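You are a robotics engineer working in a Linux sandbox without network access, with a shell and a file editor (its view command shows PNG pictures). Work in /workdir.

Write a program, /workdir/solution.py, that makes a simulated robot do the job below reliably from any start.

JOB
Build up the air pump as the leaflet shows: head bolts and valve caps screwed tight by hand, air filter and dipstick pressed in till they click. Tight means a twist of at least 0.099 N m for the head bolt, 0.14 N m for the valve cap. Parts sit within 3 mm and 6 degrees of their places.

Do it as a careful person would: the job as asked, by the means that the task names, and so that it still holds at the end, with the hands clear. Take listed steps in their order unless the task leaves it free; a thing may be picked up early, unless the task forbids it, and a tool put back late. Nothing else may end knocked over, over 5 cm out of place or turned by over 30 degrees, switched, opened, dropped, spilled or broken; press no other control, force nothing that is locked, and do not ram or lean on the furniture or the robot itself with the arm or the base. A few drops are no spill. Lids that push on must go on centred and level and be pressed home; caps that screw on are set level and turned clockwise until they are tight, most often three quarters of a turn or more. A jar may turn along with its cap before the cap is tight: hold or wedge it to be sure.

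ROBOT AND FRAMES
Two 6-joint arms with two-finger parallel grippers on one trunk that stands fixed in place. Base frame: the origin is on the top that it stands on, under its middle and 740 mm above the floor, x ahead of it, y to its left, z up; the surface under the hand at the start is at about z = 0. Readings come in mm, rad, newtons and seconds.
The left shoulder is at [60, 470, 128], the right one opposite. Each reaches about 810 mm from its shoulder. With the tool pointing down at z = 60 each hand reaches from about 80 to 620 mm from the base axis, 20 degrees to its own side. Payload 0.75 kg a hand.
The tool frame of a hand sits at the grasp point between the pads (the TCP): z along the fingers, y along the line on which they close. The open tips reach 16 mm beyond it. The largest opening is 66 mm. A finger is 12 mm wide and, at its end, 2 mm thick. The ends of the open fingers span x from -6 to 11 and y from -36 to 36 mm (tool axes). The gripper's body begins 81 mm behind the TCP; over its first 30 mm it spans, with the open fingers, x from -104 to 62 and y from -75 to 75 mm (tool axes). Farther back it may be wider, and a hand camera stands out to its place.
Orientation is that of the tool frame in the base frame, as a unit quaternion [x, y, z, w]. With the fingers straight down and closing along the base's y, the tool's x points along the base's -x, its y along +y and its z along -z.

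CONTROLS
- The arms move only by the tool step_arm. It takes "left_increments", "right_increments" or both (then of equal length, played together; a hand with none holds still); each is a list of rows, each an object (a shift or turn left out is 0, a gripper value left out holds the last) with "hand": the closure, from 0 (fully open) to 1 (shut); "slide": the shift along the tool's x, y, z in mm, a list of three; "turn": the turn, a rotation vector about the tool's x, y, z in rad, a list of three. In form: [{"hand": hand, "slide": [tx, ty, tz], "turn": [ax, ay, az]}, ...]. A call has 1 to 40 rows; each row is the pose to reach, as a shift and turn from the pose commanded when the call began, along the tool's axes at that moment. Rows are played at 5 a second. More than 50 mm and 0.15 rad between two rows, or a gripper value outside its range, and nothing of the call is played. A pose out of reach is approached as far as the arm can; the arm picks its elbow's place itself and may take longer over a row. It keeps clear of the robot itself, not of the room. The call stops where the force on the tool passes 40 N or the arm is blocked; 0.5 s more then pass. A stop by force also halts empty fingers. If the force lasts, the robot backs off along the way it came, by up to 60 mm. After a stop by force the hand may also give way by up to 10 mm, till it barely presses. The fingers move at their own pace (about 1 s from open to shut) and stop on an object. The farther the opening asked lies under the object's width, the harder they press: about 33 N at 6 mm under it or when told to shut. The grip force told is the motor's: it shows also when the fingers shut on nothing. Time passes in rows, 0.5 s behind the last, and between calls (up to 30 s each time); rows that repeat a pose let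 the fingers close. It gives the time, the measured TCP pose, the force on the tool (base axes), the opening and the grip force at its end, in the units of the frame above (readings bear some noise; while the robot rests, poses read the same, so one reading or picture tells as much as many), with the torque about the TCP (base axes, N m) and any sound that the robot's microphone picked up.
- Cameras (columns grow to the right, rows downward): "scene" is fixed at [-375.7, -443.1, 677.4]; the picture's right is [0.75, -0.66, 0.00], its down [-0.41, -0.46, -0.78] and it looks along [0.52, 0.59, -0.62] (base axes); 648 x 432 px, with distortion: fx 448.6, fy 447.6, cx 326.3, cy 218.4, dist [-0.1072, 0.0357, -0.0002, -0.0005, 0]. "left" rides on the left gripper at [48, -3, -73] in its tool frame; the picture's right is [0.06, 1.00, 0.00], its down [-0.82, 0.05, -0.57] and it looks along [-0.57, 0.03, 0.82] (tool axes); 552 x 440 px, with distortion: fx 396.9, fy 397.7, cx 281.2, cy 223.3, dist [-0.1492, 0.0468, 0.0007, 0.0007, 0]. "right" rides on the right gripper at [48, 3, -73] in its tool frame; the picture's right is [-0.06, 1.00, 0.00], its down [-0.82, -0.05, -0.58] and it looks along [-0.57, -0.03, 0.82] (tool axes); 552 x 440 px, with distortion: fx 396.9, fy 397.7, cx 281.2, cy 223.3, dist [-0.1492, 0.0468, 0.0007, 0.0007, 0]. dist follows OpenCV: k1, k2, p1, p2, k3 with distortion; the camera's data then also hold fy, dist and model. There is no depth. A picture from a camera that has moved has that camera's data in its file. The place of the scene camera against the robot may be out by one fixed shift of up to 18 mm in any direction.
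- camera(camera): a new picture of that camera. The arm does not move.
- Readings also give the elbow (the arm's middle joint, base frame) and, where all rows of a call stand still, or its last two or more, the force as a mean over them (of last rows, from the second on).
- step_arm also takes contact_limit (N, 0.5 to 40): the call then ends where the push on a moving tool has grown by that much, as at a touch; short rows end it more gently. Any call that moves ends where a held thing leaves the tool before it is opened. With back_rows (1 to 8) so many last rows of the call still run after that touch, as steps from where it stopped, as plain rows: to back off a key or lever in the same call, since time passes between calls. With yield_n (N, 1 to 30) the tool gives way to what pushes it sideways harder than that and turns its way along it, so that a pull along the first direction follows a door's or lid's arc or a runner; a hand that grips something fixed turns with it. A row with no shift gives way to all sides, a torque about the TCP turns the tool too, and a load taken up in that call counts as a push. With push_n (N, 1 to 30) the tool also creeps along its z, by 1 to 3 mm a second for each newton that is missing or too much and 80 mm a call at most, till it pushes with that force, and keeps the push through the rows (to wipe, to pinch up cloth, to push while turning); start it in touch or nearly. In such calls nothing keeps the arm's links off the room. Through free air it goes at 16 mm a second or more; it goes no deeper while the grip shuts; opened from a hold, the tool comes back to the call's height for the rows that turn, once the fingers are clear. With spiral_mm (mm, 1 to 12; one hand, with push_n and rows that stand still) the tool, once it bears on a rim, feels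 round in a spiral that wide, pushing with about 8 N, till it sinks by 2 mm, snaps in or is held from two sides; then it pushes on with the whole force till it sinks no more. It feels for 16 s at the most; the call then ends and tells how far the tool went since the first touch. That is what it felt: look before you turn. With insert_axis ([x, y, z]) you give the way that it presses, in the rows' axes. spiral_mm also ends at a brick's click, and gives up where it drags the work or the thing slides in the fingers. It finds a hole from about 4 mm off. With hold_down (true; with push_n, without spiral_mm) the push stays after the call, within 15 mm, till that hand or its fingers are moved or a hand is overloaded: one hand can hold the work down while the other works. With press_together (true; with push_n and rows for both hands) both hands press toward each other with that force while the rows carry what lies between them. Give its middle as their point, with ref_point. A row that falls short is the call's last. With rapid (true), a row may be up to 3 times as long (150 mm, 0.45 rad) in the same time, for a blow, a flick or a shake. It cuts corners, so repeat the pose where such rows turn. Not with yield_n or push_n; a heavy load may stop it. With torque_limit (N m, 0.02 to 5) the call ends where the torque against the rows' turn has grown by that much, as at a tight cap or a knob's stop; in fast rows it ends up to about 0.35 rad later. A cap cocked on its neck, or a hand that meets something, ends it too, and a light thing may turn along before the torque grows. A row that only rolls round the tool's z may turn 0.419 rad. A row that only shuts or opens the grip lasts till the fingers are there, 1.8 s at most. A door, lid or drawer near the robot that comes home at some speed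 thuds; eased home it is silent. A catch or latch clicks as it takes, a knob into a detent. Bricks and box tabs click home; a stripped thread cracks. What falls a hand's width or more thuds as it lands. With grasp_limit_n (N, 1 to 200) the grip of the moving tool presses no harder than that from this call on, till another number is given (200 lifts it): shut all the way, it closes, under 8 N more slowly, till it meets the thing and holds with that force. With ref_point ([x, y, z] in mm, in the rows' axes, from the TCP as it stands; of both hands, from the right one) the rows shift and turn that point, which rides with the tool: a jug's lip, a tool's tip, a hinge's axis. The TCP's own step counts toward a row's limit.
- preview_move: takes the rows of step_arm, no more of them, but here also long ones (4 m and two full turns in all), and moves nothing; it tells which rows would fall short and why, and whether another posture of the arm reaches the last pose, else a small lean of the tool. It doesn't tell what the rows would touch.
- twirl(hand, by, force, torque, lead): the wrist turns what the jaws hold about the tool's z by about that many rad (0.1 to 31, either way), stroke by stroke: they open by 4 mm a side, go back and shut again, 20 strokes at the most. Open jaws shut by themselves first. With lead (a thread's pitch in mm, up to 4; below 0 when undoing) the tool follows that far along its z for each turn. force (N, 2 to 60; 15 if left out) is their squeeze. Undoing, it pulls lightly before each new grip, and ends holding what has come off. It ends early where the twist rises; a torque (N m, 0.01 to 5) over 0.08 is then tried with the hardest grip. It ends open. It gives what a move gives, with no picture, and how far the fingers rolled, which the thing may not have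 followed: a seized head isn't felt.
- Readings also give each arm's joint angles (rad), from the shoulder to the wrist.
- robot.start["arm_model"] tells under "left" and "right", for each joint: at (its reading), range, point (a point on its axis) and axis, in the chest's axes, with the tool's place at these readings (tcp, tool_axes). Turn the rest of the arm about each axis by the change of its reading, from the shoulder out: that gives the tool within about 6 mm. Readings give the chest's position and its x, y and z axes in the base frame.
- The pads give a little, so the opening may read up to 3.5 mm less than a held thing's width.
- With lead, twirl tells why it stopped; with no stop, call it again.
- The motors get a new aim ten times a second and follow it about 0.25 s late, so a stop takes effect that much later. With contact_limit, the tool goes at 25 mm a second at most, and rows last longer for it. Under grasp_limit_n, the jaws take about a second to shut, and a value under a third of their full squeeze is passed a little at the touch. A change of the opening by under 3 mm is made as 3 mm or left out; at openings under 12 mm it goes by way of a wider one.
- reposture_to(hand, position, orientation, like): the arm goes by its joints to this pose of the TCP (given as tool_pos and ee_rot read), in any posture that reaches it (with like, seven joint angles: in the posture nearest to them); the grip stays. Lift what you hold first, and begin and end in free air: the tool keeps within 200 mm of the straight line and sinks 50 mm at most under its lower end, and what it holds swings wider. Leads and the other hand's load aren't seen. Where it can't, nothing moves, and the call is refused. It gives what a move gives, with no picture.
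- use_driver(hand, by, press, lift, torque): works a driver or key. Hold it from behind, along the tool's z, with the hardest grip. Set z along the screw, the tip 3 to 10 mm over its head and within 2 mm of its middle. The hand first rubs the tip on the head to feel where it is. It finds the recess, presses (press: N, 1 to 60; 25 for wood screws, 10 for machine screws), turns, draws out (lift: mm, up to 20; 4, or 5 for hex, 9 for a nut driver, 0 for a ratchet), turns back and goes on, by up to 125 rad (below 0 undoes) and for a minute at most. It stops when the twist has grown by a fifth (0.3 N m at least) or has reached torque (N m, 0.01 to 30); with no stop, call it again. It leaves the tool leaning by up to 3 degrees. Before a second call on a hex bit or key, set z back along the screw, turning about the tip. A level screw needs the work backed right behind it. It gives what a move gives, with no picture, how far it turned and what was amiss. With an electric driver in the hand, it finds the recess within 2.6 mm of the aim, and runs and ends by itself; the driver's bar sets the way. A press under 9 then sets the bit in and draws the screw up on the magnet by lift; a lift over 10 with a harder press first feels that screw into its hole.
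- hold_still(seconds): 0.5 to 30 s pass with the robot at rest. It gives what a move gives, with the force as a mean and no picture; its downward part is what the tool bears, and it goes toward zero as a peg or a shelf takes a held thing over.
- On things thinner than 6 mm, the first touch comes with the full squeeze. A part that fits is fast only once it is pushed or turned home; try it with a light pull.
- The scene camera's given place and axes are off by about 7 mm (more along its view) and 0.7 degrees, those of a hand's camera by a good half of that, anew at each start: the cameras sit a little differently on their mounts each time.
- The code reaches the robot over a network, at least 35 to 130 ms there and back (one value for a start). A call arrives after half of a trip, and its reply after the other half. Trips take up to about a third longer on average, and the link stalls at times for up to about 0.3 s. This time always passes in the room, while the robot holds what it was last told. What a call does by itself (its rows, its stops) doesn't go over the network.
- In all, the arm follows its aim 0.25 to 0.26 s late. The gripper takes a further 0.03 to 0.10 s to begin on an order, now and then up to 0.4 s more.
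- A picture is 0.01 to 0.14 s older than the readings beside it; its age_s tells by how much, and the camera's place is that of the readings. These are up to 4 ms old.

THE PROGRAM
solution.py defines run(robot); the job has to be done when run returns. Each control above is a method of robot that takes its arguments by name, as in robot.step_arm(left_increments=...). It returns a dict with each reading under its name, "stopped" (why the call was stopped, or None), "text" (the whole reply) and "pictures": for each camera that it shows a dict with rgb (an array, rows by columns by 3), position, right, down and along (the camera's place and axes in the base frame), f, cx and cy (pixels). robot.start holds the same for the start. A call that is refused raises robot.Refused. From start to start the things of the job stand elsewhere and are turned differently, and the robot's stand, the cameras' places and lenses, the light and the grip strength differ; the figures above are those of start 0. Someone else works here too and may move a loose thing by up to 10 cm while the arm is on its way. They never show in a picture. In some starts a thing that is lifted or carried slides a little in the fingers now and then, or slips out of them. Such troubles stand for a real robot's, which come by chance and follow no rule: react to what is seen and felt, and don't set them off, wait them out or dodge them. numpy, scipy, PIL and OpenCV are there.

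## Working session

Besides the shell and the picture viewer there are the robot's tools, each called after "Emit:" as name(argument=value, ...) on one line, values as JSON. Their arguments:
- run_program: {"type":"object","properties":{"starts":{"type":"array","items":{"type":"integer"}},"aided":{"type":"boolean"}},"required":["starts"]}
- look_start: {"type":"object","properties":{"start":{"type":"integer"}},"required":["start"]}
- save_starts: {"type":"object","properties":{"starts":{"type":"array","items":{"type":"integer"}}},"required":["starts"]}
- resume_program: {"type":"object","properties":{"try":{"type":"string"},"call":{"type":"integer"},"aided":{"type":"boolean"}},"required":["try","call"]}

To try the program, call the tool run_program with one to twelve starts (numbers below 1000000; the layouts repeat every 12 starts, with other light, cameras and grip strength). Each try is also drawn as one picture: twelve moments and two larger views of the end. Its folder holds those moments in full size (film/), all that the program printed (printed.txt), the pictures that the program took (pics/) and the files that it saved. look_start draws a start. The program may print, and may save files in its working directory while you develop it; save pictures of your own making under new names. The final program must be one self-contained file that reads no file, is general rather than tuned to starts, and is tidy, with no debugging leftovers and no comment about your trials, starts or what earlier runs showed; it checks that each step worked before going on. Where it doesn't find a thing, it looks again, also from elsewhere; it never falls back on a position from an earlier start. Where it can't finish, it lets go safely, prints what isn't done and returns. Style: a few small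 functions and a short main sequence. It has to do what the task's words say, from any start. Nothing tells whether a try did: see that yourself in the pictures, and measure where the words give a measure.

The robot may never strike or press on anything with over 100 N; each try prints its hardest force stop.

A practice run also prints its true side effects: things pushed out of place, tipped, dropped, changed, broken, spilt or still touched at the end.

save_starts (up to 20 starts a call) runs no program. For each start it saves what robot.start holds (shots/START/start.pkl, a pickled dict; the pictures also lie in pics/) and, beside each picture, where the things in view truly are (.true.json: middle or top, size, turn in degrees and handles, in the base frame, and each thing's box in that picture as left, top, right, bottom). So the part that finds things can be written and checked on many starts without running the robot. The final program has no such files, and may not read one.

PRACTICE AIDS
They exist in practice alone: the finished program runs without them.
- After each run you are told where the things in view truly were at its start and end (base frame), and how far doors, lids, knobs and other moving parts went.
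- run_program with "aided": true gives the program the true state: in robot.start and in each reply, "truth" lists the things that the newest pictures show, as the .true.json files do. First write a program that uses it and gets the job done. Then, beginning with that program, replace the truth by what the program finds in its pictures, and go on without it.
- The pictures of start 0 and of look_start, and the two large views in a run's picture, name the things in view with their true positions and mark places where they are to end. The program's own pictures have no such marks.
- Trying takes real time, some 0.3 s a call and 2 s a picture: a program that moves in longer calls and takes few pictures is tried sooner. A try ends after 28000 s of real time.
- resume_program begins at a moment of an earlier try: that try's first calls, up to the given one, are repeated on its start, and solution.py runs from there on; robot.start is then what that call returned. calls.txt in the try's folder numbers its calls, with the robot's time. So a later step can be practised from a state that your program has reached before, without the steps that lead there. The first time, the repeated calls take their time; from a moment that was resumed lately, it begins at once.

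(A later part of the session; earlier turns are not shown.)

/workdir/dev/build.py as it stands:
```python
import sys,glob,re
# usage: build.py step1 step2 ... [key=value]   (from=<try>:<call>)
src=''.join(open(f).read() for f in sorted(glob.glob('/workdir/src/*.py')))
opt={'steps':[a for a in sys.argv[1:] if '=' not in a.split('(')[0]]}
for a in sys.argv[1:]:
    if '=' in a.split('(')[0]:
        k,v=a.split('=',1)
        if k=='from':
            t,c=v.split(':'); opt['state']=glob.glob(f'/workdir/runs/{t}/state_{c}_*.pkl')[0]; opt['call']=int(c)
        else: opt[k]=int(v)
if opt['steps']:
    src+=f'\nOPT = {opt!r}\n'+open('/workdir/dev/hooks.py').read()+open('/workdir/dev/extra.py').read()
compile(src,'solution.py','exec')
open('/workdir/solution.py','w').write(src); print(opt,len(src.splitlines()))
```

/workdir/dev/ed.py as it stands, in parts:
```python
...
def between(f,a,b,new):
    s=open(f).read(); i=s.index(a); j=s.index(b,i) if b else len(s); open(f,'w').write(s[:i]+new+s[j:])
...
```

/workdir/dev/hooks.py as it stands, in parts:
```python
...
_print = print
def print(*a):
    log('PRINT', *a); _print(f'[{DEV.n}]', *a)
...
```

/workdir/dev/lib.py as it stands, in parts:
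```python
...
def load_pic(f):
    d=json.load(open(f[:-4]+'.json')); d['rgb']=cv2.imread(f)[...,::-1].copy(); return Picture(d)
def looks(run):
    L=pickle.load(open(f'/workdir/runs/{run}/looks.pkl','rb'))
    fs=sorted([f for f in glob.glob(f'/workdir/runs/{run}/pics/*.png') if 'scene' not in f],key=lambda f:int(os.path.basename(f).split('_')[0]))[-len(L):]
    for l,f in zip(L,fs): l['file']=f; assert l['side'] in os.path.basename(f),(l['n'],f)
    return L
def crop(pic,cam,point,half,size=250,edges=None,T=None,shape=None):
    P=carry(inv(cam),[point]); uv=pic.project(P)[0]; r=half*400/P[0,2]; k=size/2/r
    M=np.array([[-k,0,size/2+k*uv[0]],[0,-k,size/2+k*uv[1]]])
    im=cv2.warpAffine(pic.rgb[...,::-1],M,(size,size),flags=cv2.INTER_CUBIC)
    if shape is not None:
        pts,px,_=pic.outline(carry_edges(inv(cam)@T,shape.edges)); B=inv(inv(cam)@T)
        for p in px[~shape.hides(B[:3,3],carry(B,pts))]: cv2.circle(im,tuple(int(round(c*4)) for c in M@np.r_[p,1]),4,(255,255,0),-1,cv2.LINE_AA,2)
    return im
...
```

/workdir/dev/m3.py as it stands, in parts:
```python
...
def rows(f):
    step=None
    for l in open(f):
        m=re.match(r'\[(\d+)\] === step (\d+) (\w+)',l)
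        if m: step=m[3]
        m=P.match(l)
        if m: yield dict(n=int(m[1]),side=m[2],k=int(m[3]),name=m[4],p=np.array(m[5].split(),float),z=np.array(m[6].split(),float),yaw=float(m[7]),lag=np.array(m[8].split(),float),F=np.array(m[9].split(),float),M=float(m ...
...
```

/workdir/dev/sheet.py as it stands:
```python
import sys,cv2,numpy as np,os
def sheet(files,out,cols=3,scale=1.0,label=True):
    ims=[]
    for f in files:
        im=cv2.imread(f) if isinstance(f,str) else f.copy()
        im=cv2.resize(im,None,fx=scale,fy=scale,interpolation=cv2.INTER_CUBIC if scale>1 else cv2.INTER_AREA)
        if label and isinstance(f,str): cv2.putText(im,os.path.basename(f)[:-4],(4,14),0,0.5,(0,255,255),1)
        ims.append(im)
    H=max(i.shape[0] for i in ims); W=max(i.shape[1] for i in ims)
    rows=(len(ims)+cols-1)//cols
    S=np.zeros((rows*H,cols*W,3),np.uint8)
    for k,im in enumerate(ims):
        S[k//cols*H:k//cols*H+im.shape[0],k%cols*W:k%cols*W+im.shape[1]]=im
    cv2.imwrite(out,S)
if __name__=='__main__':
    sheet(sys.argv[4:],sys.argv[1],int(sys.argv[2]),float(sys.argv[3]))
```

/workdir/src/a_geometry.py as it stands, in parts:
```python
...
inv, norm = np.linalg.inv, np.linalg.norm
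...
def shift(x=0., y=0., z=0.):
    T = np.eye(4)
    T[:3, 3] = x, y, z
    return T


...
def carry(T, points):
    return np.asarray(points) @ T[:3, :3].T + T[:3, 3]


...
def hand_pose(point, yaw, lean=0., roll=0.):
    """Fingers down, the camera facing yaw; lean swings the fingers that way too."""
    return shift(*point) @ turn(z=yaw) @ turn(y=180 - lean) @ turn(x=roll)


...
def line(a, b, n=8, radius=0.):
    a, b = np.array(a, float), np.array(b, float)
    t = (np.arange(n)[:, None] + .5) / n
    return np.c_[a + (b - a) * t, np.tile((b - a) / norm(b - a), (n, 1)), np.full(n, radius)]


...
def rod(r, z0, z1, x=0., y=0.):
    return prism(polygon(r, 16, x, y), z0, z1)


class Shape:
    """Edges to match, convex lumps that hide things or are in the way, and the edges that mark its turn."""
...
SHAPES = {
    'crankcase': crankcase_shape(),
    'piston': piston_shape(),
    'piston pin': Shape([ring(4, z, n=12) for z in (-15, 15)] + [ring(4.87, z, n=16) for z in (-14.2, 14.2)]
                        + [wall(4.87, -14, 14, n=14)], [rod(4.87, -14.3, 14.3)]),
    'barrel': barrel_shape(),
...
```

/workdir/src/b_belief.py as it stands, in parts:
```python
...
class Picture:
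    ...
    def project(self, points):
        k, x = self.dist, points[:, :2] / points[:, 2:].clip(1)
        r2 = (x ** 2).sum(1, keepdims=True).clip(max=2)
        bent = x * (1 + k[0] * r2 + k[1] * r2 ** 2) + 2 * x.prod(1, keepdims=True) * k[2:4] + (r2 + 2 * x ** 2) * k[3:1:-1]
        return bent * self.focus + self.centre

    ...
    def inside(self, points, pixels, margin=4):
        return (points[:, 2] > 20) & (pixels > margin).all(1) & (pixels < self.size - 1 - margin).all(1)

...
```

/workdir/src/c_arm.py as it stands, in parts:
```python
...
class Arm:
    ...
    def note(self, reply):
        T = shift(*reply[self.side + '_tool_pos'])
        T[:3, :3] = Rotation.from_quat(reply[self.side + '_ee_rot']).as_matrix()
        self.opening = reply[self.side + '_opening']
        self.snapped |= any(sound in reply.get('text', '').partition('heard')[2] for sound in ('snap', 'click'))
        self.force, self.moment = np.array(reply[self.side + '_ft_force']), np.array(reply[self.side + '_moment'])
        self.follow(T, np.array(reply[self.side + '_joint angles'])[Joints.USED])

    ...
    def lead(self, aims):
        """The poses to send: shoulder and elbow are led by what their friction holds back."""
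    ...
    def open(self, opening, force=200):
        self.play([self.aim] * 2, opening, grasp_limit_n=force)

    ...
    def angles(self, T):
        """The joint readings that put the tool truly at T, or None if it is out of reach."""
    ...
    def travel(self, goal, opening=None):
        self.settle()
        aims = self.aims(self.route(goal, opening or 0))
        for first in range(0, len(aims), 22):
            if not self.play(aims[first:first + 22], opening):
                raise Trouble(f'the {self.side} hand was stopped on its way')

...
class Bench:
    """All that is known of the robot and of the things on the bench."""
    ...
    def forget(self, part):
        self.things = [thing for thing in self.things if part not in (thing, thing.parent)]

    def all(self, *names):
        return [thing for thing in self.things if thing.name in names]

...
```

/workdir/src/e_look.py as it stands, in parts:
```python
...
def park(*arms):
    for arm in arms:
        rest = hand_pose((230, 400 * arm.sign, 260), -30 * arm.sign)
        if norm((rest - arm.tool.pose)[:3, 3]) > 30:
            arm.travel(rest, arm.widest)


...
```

```bash
cd /workdir; grep -n "missed the piston pin" runs/02[5-9]*/log.txt | head; python3 - <<'EOF'
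exec(open('/workdir/dev/lib.py').read())
ims=[]
for run,ns in (('030_start10',(214,217,225)),('030_start5',(213,216,224))):
    for l in looks(run):
        if l['n'] in ns:
            T=[T for n,T in l['things'] if n=='piston pin'][0]
            pic=load_pic(l['file']); ims.append(crop(pic,l['cam'],T[:3,3],28,380,T=T,shape=SHAPES['piston pin']))
sheet(ims,'/workdir/v/s.png',3)
EOF
```

```text
runs/027_start7/log.txt:251:[290] PRINT start_pin: the fingers missed the piston pin
runs/027_start7/log.txt:284:[323] PRINT start_pin: the fingers missed the piston pin
runs/027_start7/log.txt:318:[356] PRINT start_pin: the fingers missed the piston pin
runs/027_start7/log.txt:351:[389] PRINT start_pin: the fingers missed the piston pin
runs/027_start7/log.txt:384:[422] PRINT start_pin: the fingers missed the piston pin
runs/027_start7/log.txt:417:[455] PRINT start_pin: the fingers missed the piston pin
runs/027_start7/log.txt:420:[457] PRINT Stopped: the fingers missed the piston pin. Not done: start_pin, push_pin, fit_barrel, fit_head, set_bolt, set_bolt, set_bolt, set_bolt, screw_bolt, screw_bolt, screw_bolt, screw_bolt, fit_valve, fit_valve, fit_spring, fit_spring, set_cap, set_cap, screw_cap, screw_cap, fit_filter, fit_dipstick
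runs/028_start7/log.txt:246:[289] PRINT start_pin: the fingers missed the piston pin
```

View /workdir/v/s.png

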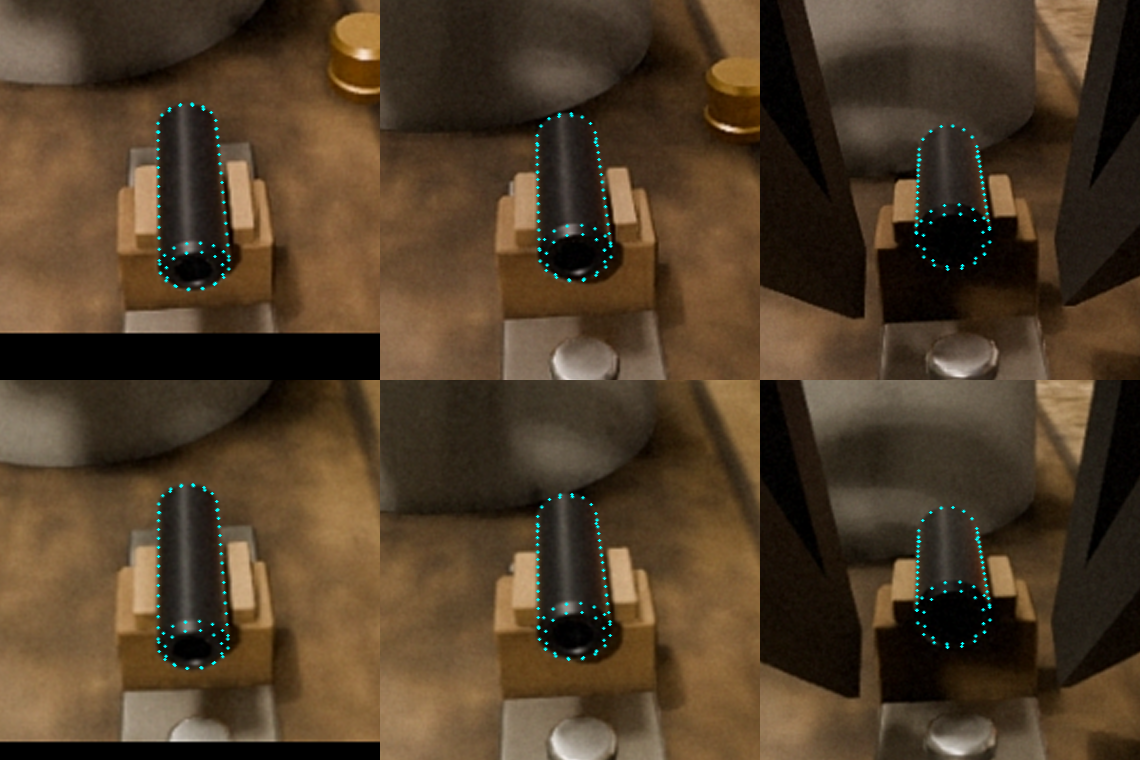

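```bash
cd /workdir; awk -F'[][]' '$2>=283 && $2<=289' runs/028_start7/log.txt | cut -c1-170;  awk -F'[][]' '$2>=286 && $2<=290' runs/027_start7/log.txt | cut -c1-170; grep -h "track held piston pin" runs/028*/log.txt runs/027*/log.txt| awk 'NR%4==2' | cut -c1-130; python3 - <<'EOF'
exec(open('/workdir/dev/lib.py').read())
# triangulate the cradle from several views: draw a box model
ims=[]
rail=Shape([line((s*x,-7,z),(s*x,7,z),10) for s in(-1,1) for x,z in((9,18.5),(5,18.5),(12,15.5))]+[line((-9,y,18.5),(9,y,18.5),14) for y in(-7,7)]+[line((-12,y,z),(12,y,z),14) for y in(-7,7) for z in(15.5,0.5)],[rod(.1,0,.1)])
for run in ('030_start10','030_start0'):
    L=[l for l in looks(run) if any(n=='piston pin' and T[2,3]<30 for n,T in l['things'])]
    got=[]
    for l in L:
        T=[T for n,T in l['things'] if n=='piston pin'][0]; P=carry(inv(l['cam']),[T[:3,3]]); pic=load_pic(l['file'])
        if pic.inside(P,pic.project(P),30)[0] and P[0,2]<330:
            d=l['cam'][:3,3]-T[:3,3]; got.append((abs(d[0])/norm(d),l['n'],crop(pic,l['cam'],T[:3,3],24,290,T=shift(*T[:2,3]),shape=rail)))
    got.sort(key=lambda g:-g[0]); print([(round(g[0],2),g[1]) for g in got]); ims+=[g[2] for g in got[:3]+got[-1:]]
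sheet(ims,'/workdir/v/s.png',4)
EOF
```

```text
[283]   track loose piston pin 0.41 moved [-0.03  0.17  0.04] at [ 21.50 -97.00  20.80] r[-90.00   0.03  -0.03]
[284] r 1 tcp [-132.83 -167.74   33.31] z [-0.53 28.81] yaw 90 lag [ 1.69  0.38 -0.04] F [-0.00  2.00  0.00] M -0.03 w 25.9 0.2
[285] r 1 tcp [-131.11 -169.49   32.30] z [ 0.09 28.29] yaw 90 lag [1.24 2.00 0.82] F [ 1.00 -2.00  1.00] M 0.02 w 25.9 0.1
[286] r 1 tcp [-131.07 -166.37   33.18] z [ 0.14 28.58] yaw 90 lag [1.31 0.34 0.58] F [-0.00 -3.00  0.00] M 0.02 w 25.9 0.1
[287] r 1 tcp [-130.77 -166.81   32.68] z [ 0.29 28.90] yaw 90 lag [ 1.25 -0.23  1.05] F [ 0.00  4.00 -2.00] M -0.09 w 25.9 0.2
[288] r 2 tcp [-129.87 -166.99   32.61] z [ 0.13 28.89] yaw 90 lag [ 0.25 -0.03  1.15] F [-1.00  9.00 -3.00] M -0.16 w 17.8 32.6
[289] r 2 tcp [-131.45 -168.24   31.82] z [-0.05 28.84] yaw 90 lag [1.85 1.27 1.95] F [-0.00  3.00 -2.00] M 0.03 w 25.9 0.0
[289] PRINT start_pin: the fingers missed the piston pin
[286] r 2 tcp [-132.26 -166.66   32.39] z [-0.18 28.61] yaw 90 lag [ 2.26 -2.14 -1.34] F [-1.00  0.00  1.00] M 0.02 w 25.9 0.1
[287] r 2 tcp [-132.16 -167.31   31.40] z [-0.22 28.69] yaw 90 lag [ 3.15 -1.44 -1.49] F [-1.00  1.00  3.00] M -0.02 w 25.9 0.1
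[288]   track loose piston pin 0.36 moved [0.00 0.00 0.00] at [ 22.53 -98.00  20.81] r[-90.00  -0.06   0.06]
[289] r 2 tcp [-129.81 -167.14   31.11] z [-0.03 28.75] yaw 90 lag [ 0.85 -1.64 -1.19] F [-1.00 -3.00  8.00] M -0.08 w 17.8 32.7
[290] r 2 tcp [-129.95 -167.21   30.92] z [-0.06 28.84] yaw 90 lag [ 1.05 -1.54 -0.99] F [ 1.00 -1.00  2.00] M -0.02 w 25.9 0.0
[290] PRINT start_pin: the fingers missed the piston pin
[251]   track held piston pin 0.60 moved [-0.02 -0.09  0.11] at [-10.65  -0.02  20.29] r[ 46.31 -47.35 -82.32]
[337]   track held piston pin 0.68 moved [0.06 0.13 0.01] at [-10.36  -0.25  19.76] r[ 47.01 -46.55 -80.48]
[307]   track held piston pin 0.59 moved [-0.02 -0.04  0.05] at [-10.43  -0.55  20.70] r[ 47.29 -45.75 -80.74]
[338]   track held piston pin 0.48 moved [-0.07 -0.08  0.18] at [-11.58  -0.48  20.16] r[ 47.69 -46.97 -79.91]
[239]   track held piston pin 0.71 moved [0.05 0.05 0.02] at [-12.15   0.08  16.47] r[ 47.24 -47.98 -81.13]
[(np.float64(0.48), 306), (np.float64(0.44), 189), (np.float64(0.42), 169), (np.float64(0.41), 193), (np.float64(0.41), 162), (np.float64(0.38), 156), (np.float64(0.38), 234), (np.float64(0.34), 443), (np.float64(0.28), 439), (np.float64(0.22), 302), (np.float64(0.06), 199), (np.float64(0.03), 238), (np.float64(0.03), 242), (np.float64(0.02), 562), (np.float64(0.02), 377), (np.float64(0.01), 558), (np.float64(0.01), 373), (np.float64(0.01), 217), (np.float64(0.0), 225), (np.float64(0.0), 214)]
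[(np.float64(0.08), 130), (np.float64(0.05), 126), (np.float64(0.03), 235), (np.float64(0.03), 228), (np.float64(0.02), 210)]
```

View /workdir/v/s.png

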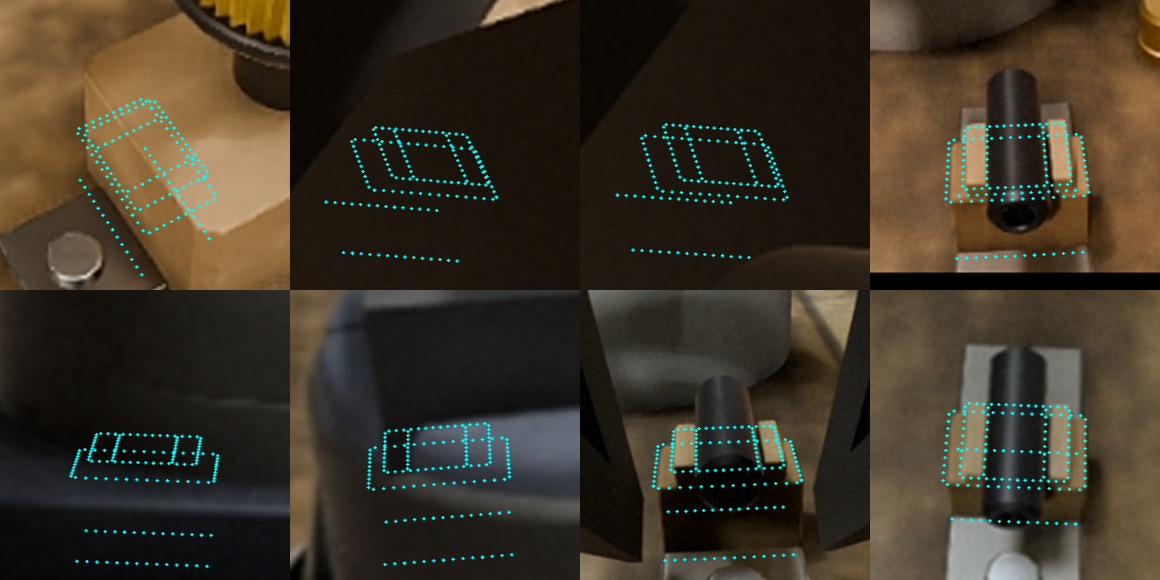

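```bash
cd /workdir; L(){ awk -F'[][]' -v a=$2 -v b=$3 '$2>=a && $2<=b' runs/030_start$1/log.txt | grep -v "track on\|track loose [^pv]" | cut -c1-160; }; L 11 1328 1344 | tail -14; grep "missed the valve spring" -B2 runs/030_start11/log.txt | grep " w " | cut -c1-150 | tail -6; echo; L 5 1262 1296 | tail -22; grep -h "CAND valve " runs/030_start*/log.txt | grep -v "spring\|cap" | cut -c1-150
```

```text
[1337] r 6 tcp [-144.93 -289.14   49.76] z [-0.03 -0.02] yaw 121 lag [0.00 0.00 0.00] F [-0.00 -1.00  1.00] M 0.07 w 27.0 0.1
[1338] TEXT step_arm {} 
[1338] r 6 tcp [-144.83 -289.24   49.66] z [-0.03 -0.02] yaw 121 lag [0.00 0.00 0.00] F [ 1.00 -0.00  1.00] M 0.03 w 27.0 0.0
[1339] TEXT step_arm {} 
[1339] r 6 tcp [-144.83 -289.34   49.66] z [-0.03 -0.02] yaw 121 lag [0.00 0.00 0.00] F [ 1.00 -0.00  2.00] M 0.05 w 27.0 0.0
[1340] TEXT step_arm {} 
[1340] r 6 tcp [-144.83 -289.44   49.56] z [-0.03 -0.02] yaw 121 lag [0.00 0.00 0.00] F [0.00 0.00 1.00] M 0.04 w 27.0 0.0
[1341] TEXT step_arm {} 
[1341] r 6 tcp [-144.83 -289.44   49.46] z [-0.03 -0.02] yaw 121 lag [0.00 0.00 0.00] F [ 1.00 -0.00  2.00] M -0.02 w 27.0 0.1
[1342] r 2 tcp [-144.32 -290.12   48.44] z [ 0.14 -0.40] yaw 121 lag [-0.50  0.70  1.00] F [ 0.00  2.00 -1.00] M 0.00 w 0.0 0.0
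[1343] r 2 tcp [-144.28 -290.24   48.42] z [-0.01 -0.44] yaw 121 lag [-0.50  0.80  1.00] F [-0.00  1.00 -0.00] M 0.00 w 27.0 0.0
[1343] PRINT fit_spring: the fingers missed the valve spring
[1344] TEXT step_arm {} 
[1344] r 1 tcp [-144.28 -290.24   48.42] z [-0.01 -0.44] yaw 121 lag [0.00 0.00 0.00] F [1.00 1.00 1.00] M 0.01 w 27.0 0.0
[1567] r 2 tcp [-143.74 -289.30   48.70] z [0.13 0.08] yaw 120 lag [-0.10  0.20  0.10] F [-0.00  1.00  0.00] M 0.03 w 0.2 0.1
[1568] r 2 tcp [-143.72 -289.41   48.59] z [ 0.08 -0.02] yaw 120 lag [-0.10  0.30  0.20] F [-1.00  0.00  1.00] M -0.01 w 27.0 0.1
[1599] r 2 tcp [-144.13 -289.30   47.72] z [-0.08 -0.06] yaw 120 lag [0.10 0.40 0.30] F [-1.00  1.00  0.00] M 0.02 w 0.0 22.5
[1600] r 2 tcp [-144.13 -289.40   47.62] z [-0.08 -0.06] yaw 120 lag [0.10 0.50 0.40] F [0.00 0.00 1.00] M 0.03 w 27.0 0.0
[1601] r 1 tcp [-144.14 -289.50   47.52] z [-0.08 -0.06] yaw 120 lag [0.00 0.10 0.10] F [0.00 0.00 1.00] M -0.00 w 27.0 0.1
[1602] l 1 tcp [ 57.36 459.47 260.50] z [-1.57 -3.25] yaw -30 lag [ 1.00 -0.60  1.30] F [-0.00  1.00 -3.00] M -0.03 w 65.9 0.1

[1276] r 3 tcp [-201.86 -162.12   50.56] z [-5.11  8.86] yaw 120 lag [ 0.11 -2.82 -2.10] F [-1.00  1.00  2.00] M 0.01 w 65.9 0.1
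[1277]   track loose valve 0.83 moved [0.11 0.09 0.11] at [ -52.95 -111.55    0.01] r[-0.00  0.00 -0.00]
[1278] r 2 tcp [-201.70 -163.22   48.23] z [-4.96  8.41] yaw 120 lag [-0.09 -1.82  0.20] F [ 0.00 -1.00  1.00] M -0.01 w 26.9 0.1
[1279] r 3 tcp [-201.21 -162.96   40.27] z [-4.92  8.51] yaw 120 lag [-0.50 -1.23 -1.87] F [0.00 0.00 3.00] M 0.01 w 26.9 0.1
[1280] r 3 tcp [-202.77 -163.87   33.55] z [-5.57  8.85] yaw 120 lag [ 0.87 -1.49 -1.87] F [-1.00  1.00  2.00] M 0.05 w 26.9 0.1
[1281] r 3 tcp [-202.35 -164.19   29.20] z [-5.43  8.58] yaw 120 lag [ 0.98 -1.71 -1.47] F [0.00 1.00 2.00] M 0.02 w 26.9 0.0
[1282] r 3 tcp [-200.18 -165.44   26.14] z [-4.92  8.85] yaw 120 lag [-0.85 -0.72 -1.37] F [-0.00  0.00  1.00] M -0.00 w 26.9 0.0
[1283] r 3 tcp [-200.68 -165.16   23.85] z [-4.93  8.85] yaw 120 lag [-1.06 -0.86 -1.87] F [-0.00  1.00  1.00] M -0.02 w 26.9 0.0
[1284] r 1 tcp [-201.91 -165.10   22.95] z [-5.24  8.74] yaw 120 lag [-0.28 -0.96 -1.48] F [-1.00  1.00  2.00] M 0.06 w 26.9 0.1
[1285]   track loose valve 0.84 moved [-0.21 -0.17  0.15] at [ -52.94 -111.58    0.02] r[ 0.00  0.00 -0.00]
[1286] r 1 tcp [-201.48 -165.86   22.46] z [-5.18  8.32] yaw 120 lag [-0.24  0.59  0.91] F [ 1.00 -4.00 -0.00] M -0.05 w 26.9 0.1
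[1287] r 1 tcp [-201.22 -163.72   23.52] z [-5.02  8.88] yaw 120 lag [-0.63 -0.88  0.58] F [-0.00  1.00 -1.00] M -0.01 w 26.9 0.1
[1288] r 1 tcp [-202.16 -163.87   23.71] z [-5.33  8.77] yaw 120 lag [-0.03 -1.64  0.40] F [-1.00  5.00 -2.00] M 0.01 w 26.9 0.0
[1289] r 2 tcp [-201.50 -164.84   23.45] z [-5.07  8.52] yaw 120 lag [-0.63 -0.64  0.70] F [-0.00  0.00 -0.00] M -0.04 w 13.3 33.4
[1290] r 3 valve [-201.26 -166.87    7.22] z [0.03 0.01] yaw 120 lag [0.40 1.00 2.40] F [ 0.00 -0.00 -3.00] M 0.02 w 13.3 33.3
[1291] r 3 valve [-201.85 -166.06   16.48] z [0.17 0.06] yaw 120 lag [0.98 0.61 2.07] F [ 0.00  0.00 -3.00] M -0.03 w 13.3 32.7
[1292] r 3 valve [-200.77 -165.21   22.44] z [-0.04 -0.36] yaw 120 lag [0.37 0.01 1.33] F [-1.00  0.00 -3.00] M -0.03 w 13.3 33.0
[1293] r 3 valve [-200.76 -165.59   26.03] z [-0.04 -0.36] yaw 120 lag [0.37 0.20 1.73] F [-1.00  0.00 -4.00] M -0.01 w 13.3 32.6
[1294] r 3 valve [-200.68 -166.08   29.63] z [-0.16 -0.31] yaw 120 lag [0.37 0.70 1.94] F [-1.00 -0.00 -3.00] M -0.03 w 13.3 33.7
[1294] PRINT fit_valve: the right hand finds no clear way
[1295] r 1 valve [-200.85 -165.86   29.91] z [-0.05 -0.37] yaw 120 lag [ 0.10 -0.20 -0.30] F [-0.00  0.00 -2.00] M -0.03 w 13.3 33.5
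[1296] r 3 valve [-200.83 -165.90   39.48] z [-0.08 -0.37] yaw 120 lag [0.00 0.10 0.40] F [-0.00  0.00 -5.00] M 0.02 w 13.3 33.0
[122] CAND valve 0.62@102,-143,-0 0.62@104,-140,0 0.60@27,-175,-0 0.59@102,-133,-0 0.37@210,-272,-0 0.36@33,-84,-0
[1277] CAND valve 0.51@1,-245,-0 0.41@545,-300,-0 0.40@521,-300,-0 0.39@534,-297,0
[122] CAND valve 0.56@139,-247,-0 0.48@-6,-261,-0 0.46@191,-2,-0 0.37@21,-119,0 0.35@213,-270,0
[122] CAND valve 0.66@63,-54,-0 0.66@63,-50,0 0.66@63,-51,0 0.59@138,-249,-0 0.43@191,-1,-0 0.41@38,-83,-0
[122] CAND valve 0.60@61,-235,-0 0.51@-1,-265,-0 0.46@196,-103,-0
[122] CAND valve 0.66@93,-87,-0 0.66@93,-86,0 0.66@93,-87,0 0.63@-13,-77,-0 0.55@103,100,-0 0.38@19,-120,0 0.37@207,-272,0 0.37@205,-272,0 0.32@37,-85
[122] CAND valve 0.58@-15,-129,-0 0.53@126,-285,-0 0.36@33,-85,-0 0.36@21,-123,0 0.32@211,-272,0
[122] CAND valve 0.58@98,-244,0 0.56@-54,-113,-0 0.55@-54,-112,0 0.51@99,100,-0 0.40@19,-79,0 0.38@15,-120,0 0.36@206,-271,0
[122] CAND valve 0.63@56,-141,-0 0.57@133,-248,-0 0.53@106,98,-0 0.41@193,-3,-0 0.37@36,-83,-0 0.37@25,-120,-0 0.32@213,-272,0
[1387] CAND valve 0.60@140,-334,0 0.43@532,-296,-0 0.42@250,268,-0 0.41@533,-310,-0 0.41@533,-310,-0 0.38@236,357,0 0.37@217,-271,0
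[122] CAND valve 0.57@7,-160,-0 0.55@106,-301,0
[122] CAND valve 0.62@7,-153,-0 0.62@-38,-109,-0 0.62@-38,-106,0 0.54@106,99,-0 0.41@32,-83,-0 0.40@206,-273,0 0.38@34,-100,0 0.37@19,-118,0
[1381] CAND valve 0.48@-19,-170,-0 0.42@526,-299,0 0.41@527,-312,-0 0.38@205,-276,0 0.37@19,-85,0 0.36@543,-318,-0
[122] CAND valve 0.60@122,-301,-0 0.56@101,-209,-0 0.34@31,-81,-0
```

```bash
cd /workdir; L(){ awk -F'[][]' -v a=$2 -v b=$3 '$2>=a && $2<=b' runs/030_start$1/log.txt | grep -v "track on\|track loose [^pv]" | cut -c1-160; }; L 0 1190 1207| grep -v "^.\{7\}r 3" ; L 6 1300 1317 | grep -v "^.\{7\}r 3"; L 8 1286 1302| grep -v "^.\{7\}r 3"; sed -n '1330,1340p' runs/030_start11/calls.txt
```

```text
[1191] CHOICE right ['15.0/-6/10', '15.0/-6/10', '10.5/11/10', '15.0/11/10']
[1193] r 7 tcp [-126.07 -223.65   78.29] z [-0.32  9.81] yaw 90 lag [ 0.06 -1.63  0.71] F [0.00 4.00 0.00] M -0.06 w 65.9 0.1
[1194]   track loose valve 0.81 moved [ 0.37 -0.06  0.01] at [  27.91 -174.86   -0.06] r[ 0.00  0.00 -0.00]
[1197]   track loose valve 0.86 moved [-0.11 -0.06 -0.01] at [  27.91 -174.86   -0.06] r[ 0.00  0.00 -0.00]
[1198] r 2 tcp [-125.99 -224.10   49.72] z [ 0.04 10.21] yaw 90 lag [-0.14 -1.22 -0.75] F [1.00 1.00 1.00] M -0.05 w 27.0 0.1
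[1204]   track loose valve 0.02 moved [0.00 0.00 0.00] at [  27.91 -174.86   -0.06] r[ 0.00  0.00 -0.00]
[1205] r 1 tcp [-125.46 -224.57   23.29] z [-0.08 10.24] yaw 90 lag [-0.70 -1.30  0.71] F [-0.00 -1.00 -0.00] M 0.06 w 27.0 0.0
[1206] r 2 tcp [-125.10 -223.53   23.53] z [-0.24 10.41] yaw 90 lag [-1.00 -2.30  0.51] F [-0.00 -0.00  2.00] M 0.04 w 0.0 25.8
[1207] r 2 tcp [-125.10 -223.43   23.53] z [-0.24 10.41] yaw 90 lag [-1.00 -2.40  0.51] F [ 0.00 -2.00  1.00] M -0.03 w 27.0 0.0
[1207] PRINT fit_valve: the fingers missed the valve
[1301] CHOICE right ['15.0/3/20', '15.0/3/20', '13.3/12/20', '15.0/12/20']
[1303] r 9 tcp [ -26.02 -298.77   79.18] z [ 4.89 18.74] yaw 75 lag [ 1.70 -0.52  0.07] F [0.00 3.00 2.00] M 0.03 w 66.0 0.0
[1304]   track loose valve 0.78 moved [0.66 0.20 0.20] at [ 132.42 -249.25    0.02] r[ 0.00  0.00 -0.00]
[1307]   track loose valve 0.83 moved [ 0.06  0.01 -0.01] at [ 132.42 -249.25    0.02] r[ 0.00  0.00 -0.00]
[1308] r 2 tcp [ -25.27 -300.74   48.58] z [ 4.55 19.06] yaw 75 lag [0.70 1.46 0.67] F [0.00 1.00 2.00] M 0.05 w 27.0 0.0
[1313] r 2 tcp [ -24.03 -299.72   23.62] z [ 5.12 19.10] yaw 75 lag [ 0.16 -0.53 -0.34] F [0.00 2.00 3.00] M 0.02 w 27.0 0.1
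[1314]   track loose valve 0.04 moved [0.00 0.00 0.00] at [ 132.42 -249.25    0.02] r[ 0.00  0.00 -0.00]
[1315] r 1 tcp [ -24.70 -300.10   23.93] z [ 4.93 18.67] yaw 75 lag [0.82 0.63 0.16] F [-0.00 -3.00 -2.00] M -0.01 w 27.0 0.0
[1316] r 2 tcp [ -24.51 -299.93   24.21] z [ 5.07 18.49] yaw 75 lag [ 0.62  0.43 -0.14] F [ 0.00 -1.00 -1.00] M -0.02 w 0.0 24.9
[1317] r 2 tcp [ -25.08 -299.30   24.24] z [ 4.86 18.75] yaw 75 lag [ 1.22 -0.17 -0.14] F [-0.00 -1.00  0.00] M -0.04 w 27.0 0.0
[1317] PRINT fit_valve: the fingers missed the valve
[1288]   track loose valve 0.79 moved [-0.23  0.39  0.26] at [ -38.50 -109.04   -0.00] r[ 0.00  0.00 -0.00]
[1289] r 2 tcp [-191.74 -162.24   50.36] z [-7.75  7.22] yaw 135 lag [-0.11  1.59 -0.48] F [0.00 0.00 2.00] M 0.05 w 26.6 0.2
[1295] r 2 tcp [-191.45 -160.43   23.83] z [-7.48  7.11] yaw 135 lag [-1.39 -1.96 -0.66] F [-0.00  1.00  2.00] M 0.03 w 26.6 0.1
[1296]   track loose valve 0.03 moved [0.00 0.00 0.00] at [ -38.50 -109.04   -0.00] r[ 0.00  0.00 -0.00]
[1297] r 1 tcp [-192.55 -162.32   22.66] z [-7.54  7.00] yaw 135 lag [0.72 2.54 2.24] F [-0.00  4.00 -1.00] M 0.04 w 26.6 0.0
[1298] r 1 tcp [-192.59 -162.90   24.29] z [-7.46  6.86] yaw 135 lag [1.07 4.74 2.44] F [ 0.00  0.00 -2.00] M -0.02 w 26.6 0.0
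[1299] r 1 tcp [-193.61 -159.79   25.63] z [-7.57  7.23] yaw 135 lag [2.36 3.65 1.69] F [ 2.00 -4.00 -1.00] M 0.03 w 26.6 0.1
[1300] r 1 tcp [-192.51 -159.31   25.73] z [-7.83  7.22] yaw 135 lag [2.15 2.97 1.32] F [ 1.00 -2.00  1.00] M -0.01 w 26.6 0.2
[1301] r 2 tcp [-191.38 -158.78   25.53] z [-7.56  7.25] yaw 135 lag [1.05 2.47 1.52] F [ 1.00 -3.00 -0.00] M -0.03 w 0.0 21.4
[1302] r 2 tcp [-191.39 -159.09   25.57] z [-7.66  7.02] yaw 135 lag [1.05 2.77 1.52] F [ 0.00 -3.00  0.00] M -0.03 w 27.1 0.1
[1302] PRINT fit_valve: the fingers missed the valve
1330 1536.3 s preview_move
1331 1537.5 s step_arm
1332 1537.5 s camera
1333 1539.2 s step_arm
1334 1540.1 s step_arm
1335 1540.2 s camera
1336 1541.1 s step_arm
1337 1541.8 s step_arm
1338 1542.6 s step_arm
1339 1543.4 s step_arm
1340 1544.1 s step_arm
```

```bash
cd /workdir; awk -F'[][]' '$2>=1322 && $2<=1337' runs/030_start11/log.txt | grep -v "track on\|track loose [^pv]" | cut -c1-160; cat > dev/extra.py <<'EOF'

def _run(robot):
    bench = Bench(robot); arm = bench.arms[0]
    bench.forget(bench.all('unseen')[0])
    park(*bench.arms)
    arm.travel(hand_pose((12, -342, 120), 120), 27)
    def text(T):
        poses = arm.between(arm.tool.pose, shift(z=max(190 - T[2, 3], 0)) @ T)[::-5][::-1] + [T]
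        aims = arm.aims(poses)
        return 'noik' if aims is None else robot.robot.preview_move(**arm.rows(aims))['text'][:150]
    for yaw, lean in ((120, 0), (120, 15), (120, -10), (90, 0), (150, 0), (30, 0), (-60, 0), (-60, 20), (200, 0)):
        T = hand_pose((12, -342, 24), yaw, lean)
        _print(yaw, lean, arm.angles(T), text(T))
    for z in (80, 50, 35, 24):
        r = robot.robot.step_arm(**arm.rows(arm.lead(arm.aims([hand_pose((12, -342, z), 120)] * 2))))
        arm.note(r); arm.aim = arm.sent = arm.read
        _print(z, arm.read[:3, 3], arm.joints.read, [l for l in r['text'].split('\n') if 'reach' in l or 'short' in l])
    _print(arm.joints.limits)
EOF
python3 dev/build.py all
```

```text
[1322] preview right hand would fall short: row 2 (row 2: the arm would meet the robot's body; short by 23.0 mm and 0.0 rad; no clear p
[1326] CHOICE right ['15.0/11/0', '15.0/11/0', '10.0/12/0', '15.0/12/0']
[1328] r 6 tcp [-144.45 -288.36   81.20] z [ 0.23 -0.02] yaw 119 lag [ 0.89  0.22 -0.92] F [-1.00  3.00  0.00] M 0.01 w 65.9 0.0
[1329]   track loose valve spring 0.92 moved [-0.40  0.50  0.17] at [  17.34 -342.99   -0.04] r[-0.00  0.00 -0.00]
[1331] r 3 tcp [-144.83 -288.28   51.45] z [ 0.00 -0.18] yaw 120 lag [ 1.55 -0.17 -1.33] F [-0.00  1.00  1.00] M 0.03 w 65.9 0.0
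[1332]   track loose valve spring 0.93 moved [0.02 0.19 0.01] at [  17.35 -342.96   -0.03] r[-0.00  0.00 -0.00]
[1333] r 2 tcp [-144.55 -289.54   49.95] z [ 0.01 -0.18] yaw 121 lag [1.25 0.93 0.17] F [-1.00  2.00  1.00] M 0.05 w 27.0 0.0
[1334] TEXT step_arm {} 
[1334] r 3 tcp [-144.87 -288.95   49.96] z [-0.13  0.03] yaw 121 lag [0.00 0.00 0.00] F [-1.00  0.00  2.00] M 0.06 w 27.0 0.1
[1335]   track loose valve spring 0.93 moved [ 0.04  0.02 -0.00] at [  17.36 -342.96   -0.03] r[-0.00  0.01 -0.00]
[1336] TEXT step_arm {} 
[1336] r 6 tcp [-144.93 -289.04   49.87] z [-0.03 -0.02] yaw 121 lag [0.00 0.00 0.00] F [-0.00  2.00  2.00] M 0.02 w 27.0 0.0
[1337] TEXT step_arm {} 
[1337] r 6 tcp [-144.93 -289.14   49.76] z [-0.03 -0.02] yaw 121 lag [0.00 0.00 0.00] F [-0.00 -1.00  1.00] M 0.07 w 27.0 0.1
{'steps': ['all']} 1634
```

Emit:
run_program(starts=[11], aided=true)

```text
start 11: the program ran to its end; ended at 16 s after 16 calls; force stops 0; side effects: none; picture: runs/031_start11/film.png
truly, at the start (base frame, mm): piston middle [24.0, 106.0, 17.0], turned -114.0 degrees; piston pin middle [25.0, -200.0, 21.0], turned 1.0 degrees; cylinder barrel middle [125.0, 235.0, 28.0], turned -61.0 degrees; cylinder head middle [132.0, 112.0, 14.0], turned -98.0 degrees; brass valve middle [-6.0, -265.0, 7.0], turned -57.0 degrees; valve spring middle [-51.0, -257.0, 8.0], turned -102.0 degrees; brass valve middle [56.0, -235.0, 7.0], turned -114.0 degrees; valve spring middle [12.0, -342.0, 8.0], turned -73.0 degrees; head bolt middle [210.0, -231.0, 57.0], turned -90.0 degrees; head bolt middle [210.0, -267.0, 57.0], turned -90.0 degrees; head bolt middle [210.0, -303.0, 57.0], turned -90.0 degrees; head bolt middle [210.0, -339.0, 57.0], turned -90.0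 degrees; valve cap middle [119.0, -204.0, 11.0], turned -81.0 degrees; valve cap middle [145.0, -288.0, 11.0], turned -89.0 degrees; air filter middle [220.0, 236.0, 50.0], turned -90.0 degrees; dipstick middle [220.0, 174.0, 26.0], turned -90.0 degrees
truly, at the end (base frame, mm): piston middle [24.0, 106.0, 17.0], turned -114.0 degrees; piston pin middle [25.0, -200.0, 21.0], turned 1.0 degrees; cylinder barrel middle [125.0, 235.0, 28.0], turned -61.0 degrees; cylinder head middle [132.0, 112.0, 14.0], turned -98.0 degrees; brass valve middle [-6.0, -265.0, 7.0], turned -57.0 degrees; valve spring middle [-51.0, -257.0, 8.0], turned -102.0 degrees; brass valve middle [56.0, -235.0, 7.0], turned -114.0 degrees; valve spring middle [12.0, -342.0, 8.0], turned -73.0 degrees; head bolt middle [210.0, -231.0, 57.0], turned -90.0 degrees; head bolt middle [210.0, -267.0, 57.0], turned -90.0 degrees; head bolt middle [210.0, -303.0, 57.0], turned -90.0 degrees; head bolt middle [210.0, -339.0, 57.0], turned -90.0 degrees; valve cap middle [119.0, -204.0, 11.0], turned -81.0 degrees; valve cap middle [145.0, -288.0, 11.0], turned -89.0 degrees; air filter middle [220.0, 236.0, 50.0], turned -90.0 degrees; dipstick middle [220.0, 174.0, 26.0], turned -90.0 degrees
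120 0 [ 1.93 -0.49  2.78 -0.00  0.86 -0.16] right hand would fall short: row 2 (row 2: the arm would meet the robot's body; short by 30.0 mm and 0.0 rad; no clear posture reaches the last pose f
120 15 None noik
120 -10 [ 1.96 -0.34  2.68 -0.03  0.97 -0.11] right hand would fall short: row 2 (row 2: the arm would meet the robot's body; short by 6.0 mm and 0.0 rad; no clear posture reaches the last pose fr
90 0 [ 1.93 -0.49  2.78  0.00  0.86  0.36] right hand would fall short: row 3 (row 3: the arm would meet the robot's body; short by 45.0 mm and 0.0 rad; no clear posture reaches the last pose f
150 0 [ 1.93 -0.49  2.78 -0.00  0.86 -0.69] right hand would fall short: row 3 (row 3: the arm would meet the robot's body; short by 71.0 mm and 0.0 rad; no clear posture reaches the last pose f
30 0 [ 1.93 -0.49  2.78  0.00  0.86  1.40] right hand would fall short: row 6 (row 6: the arm would meet the robot's body; short by 68.0 mm and 0.0 rad; no clear posture reaches the last pose f
-60 0 None noik
-60 20 None noik
200 0 [ 1.93 -0.49  2.78 -0.00  0.86 -1.56] right hand would fall short: row 5 (row 5: the arm would meet the robot's body; short by 70.0 mm and 0.0 rad; no clear posture reaches the last pose f
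80 [  15.80 -344.60   79.20] [ 1.93 -0.67  2.65 -0.01  1.17 -0.16] []
50 [  13.00 -344.10   54.00] [ 1.94 -0.60  2.72 -0.01  1.04 -0.16] ["right hand out of reach, approached as far as the arm can: row 1 (row 1: the arm would meet the robot's body; short by 5.0 mm and 0.0 rad)"]
35 [  12.80 -344.10   53.60] [ 1.93 -0.60  2.72 -0.00  1.03 -0.16] ["right hand out of reach, approached as far as the arm can: row 1 (row 1: the arm would meet the robot's body; short by 21.0 mm and 0.0 rad)"]
24 [  12.80 -344.20   53.50] [ 1.93 -0.60  2.72 -0.00  1.03 -0.16] ["right hand out of reach, approached as far as the arm can: row 1 (row 1: the arm would meet the robot's body; short by 31.0 mm and 0.0 rad)"]
[[-3.05  3.05]
 [-1.82  1.22]
 [ 0.03  3.11]
 [-3.05  3.05]
 [-1.83  2.20]
 [-3.05  3.05]]
```

```bash
cd /workdir; cat > dev/extra.py <<'EOF'

def _run(robot):
    bench = Bench(robot); arm = bench.arms[0]
    bench.forget(bench.all('unseen')[0])
    park(*bench.arms)
    def text(T):
        poses = arm.between(arm.tool.pose, shift(z=max(190 - T[2, 3], 0)) @ T)[::-5][::-1] + [T]
        aims = arm.aims(poses)
        return 'noik' if aims is None else robot.robot.preview_move(**arm.rows(aims))['text'].split('\n')[0][20:400]
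    for w in (66, 27):
        arm.travel(hand_pose((12, -342, 160), 120, -10), w)
        for yaw, lean in ((120, 0), (120, -4), (120, -10), (120, -20), (90, -20), (30, -20)):
            _print(w, yaw, lean, text(hand_pose((14, -342, 24), yaw, lean)))
EOF
python3 dev/build.py all; grep -h preview runs/030_start*/log.txt | cut -d' ' -f3- | sed 's/[0-9.]\+/N/g' | sort | uniq -c | sort -rn | head
```

```text
{'steps': ['all']} 1629
      9 right hand would fall short: row N, N, N, N (row N: the arm would meet the robot's body; short by N mm and N rad;
      8 right hand would fall short: row N (row N: the arm would meet the robot's body; short by N mm and N rad; no clear p
      5 right hand would fall short: row N, N, N, N (row N: the arm would meet the robot's body; short by N mm and N rad; 
      4 right hand would fall short: row N, N, N (row N: the arm would meet the robot's body; short by N mm and N rad; a
      4 right hand would fall short: row N (row N: the arm would meet the robot's body; short by N mm and N rad; no clear po
      3 right hand would fall short: row N, N, N, N (row N: the arm would meet the robot's body; short by N mm and N rad
      2 right hand would fall short: row N, N, N, N, N, N (row N: the arm would meet the robot's body; short by N mm and N
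      1 right hand would fall short: row N, N, N, N, N, N, N (row N: the arm would meet the robot's body; short by N mm and N
      1 right hand would fall short: row N, N, N, N, N (row N: the arm would meet the robot's body; short by N mm and N
      1 right hand would fall short: row N, N, N (row N: the arm would meet the robot's body; short by N mm and N rad; anoth
```

Emit:
run_program(starts=[11], aided=true)

```text
start 11: the program ran to its end; ended at 15 s after 21 calls; force stops 0; side effects: none; picture: runs/032_start11/film.png
truly, at the start (base frame, mm): piston middle [24.0, 106.0, 17.0], turned -114.0 degrees; piston pin middle [25.0, -200.0, 21.0], turned 1.0 degrees; cylinder barrel middle [125.0, 235.0, 28.0], turned -61.0 degrees; cylinder head middle [132.0, 112.0, 14.0], turned -98.0 degrees; brass valve middle [-6.0, -265.0, 7.0], turned -57.0 degrees; valve spring middle [-51.0, -257.0, 8.0], turned -102.0 degrees; brass valve middle [56.0, -235.0, 7.0], turned -114.0 degrees; valve spring middle [12.0, -342.0, 8.0], turned -73.0 degrees; head bolt middle [210.0, -231.0, 57.0], turned -90.0 degrees; head bolt middle [210.0, -267.0, 57.0], turned -90.0 degrees; head bolt middle [210.0, -303.0, 57.0], turned -90.0 degrees; head bolt middle [210.0, -339.0, 57.0], turned -90.0 degrees; valve cap middle [119.0, -204.0, 11.0], turned -81.0 degrees; valve cap middle [145.0, -288.0, 11.0], turned -89.0 degrees; air filter middle [220.0, 236.0, 50.0], turned -90.0 degrees; dipstick middle [220.0, 174.0, 26.0], turned -90.0 degrees
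truly, at the end (base frame, mm): piston middle [24.0, 106.0, 17.0], turned -114.0 degrees; piston pin middle [25.0, -200.0, 21.0], turned 1.0 degrees; cylinder barrel middle [125.0, 235.0, 28.0], turned -61.0 degrees; cylinder head middle [132.0, 112.0, 14.0], turned -98.0 degrees; brass valve middle [-6.0, -265.0, 7.0], turned -57.0 degrees; valve spring middle [-51.0, -257.0, 8.0], turned -102.0 degrees; brass valve middle [56.0, -235.0, 7.0], turned -114.0 degrees; valve spring middle [12.0, -342.0, 8.0], turned -73.0 degrees; head bolt middle [210.0, -231.0, 57.0], turned -90.0 degrees; head bolt middle [210.0, -267.0, 57.0], turned -90.0 degrees; head bolt middle [210.0, -303.0, 57.0], turned -90.0 degrees; head bolt middle [210.0, -339.0, 57.0], turned -90.0 degrees; valve cap middle [119.0, -204.0, 11.0], turned -81.0 degrees; valve cap middle [145.0, -288.0, 11.0], turned -89.0 degrees; air filter middle [220.0, 236.0, 50.0], turned -90.0 degrees; dipstick middle [220.0, 174.0, 26.0], turned -90.0 degrees
66 120 0 l short: row 2 (row 2: the arm would meet the robot's body; short by 27.0 mm and 0.0 rad; no clear posture reaches the last pose from here; it does with the tool turned by [-0.07, -0.244, 0.0] rad about the base axes)
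66 120 -4 l short: row 2 (row 2: the arm would meet the robot's body; short by 23.0 mm and 0.0 rad; no clear posture reaches the last pose from here; it does with the tool turned by [-0.07, -0.244, 0.017] rad about the base axes)
66 120 -10 h
66 120 -20 h
66 90 -20 h
66 30 -20 l short: row 6 (row 6: the arm would meet the robot's body; short by 81.0 mm and 0.0 rad; no clear posture reaches the last pose from here)
27 120 0 l short: row 2 (row 2: the arm would meet the robot's body; short by 22.0 mm and 0.0 rad; no clear posture reaches the last pose from here; it does with the tool turned by [-0.07, -0.262, 0.0] rad about the base axes)
27 120 -4 l short: row 2 (row 2: the arm would meet the robot's body; short by 16.0 mm and 0.0 rad; no clear posture reaches the last pose from here; it does with the tool turned by [-0.07, -0.244, 0.017] rad about the base axes)
27 120 -10 h
27 120 -20 h
27 90 -20 h
27 30 -20 l short: row 6 (row 6: the arm would meet the robot's body; short by 53.0 mm and 0.0 rad; no clear posture reaches the last pose from here; it does with the tool turned by [-0.419, -0.244, 0.175] rad about the base axes)
```

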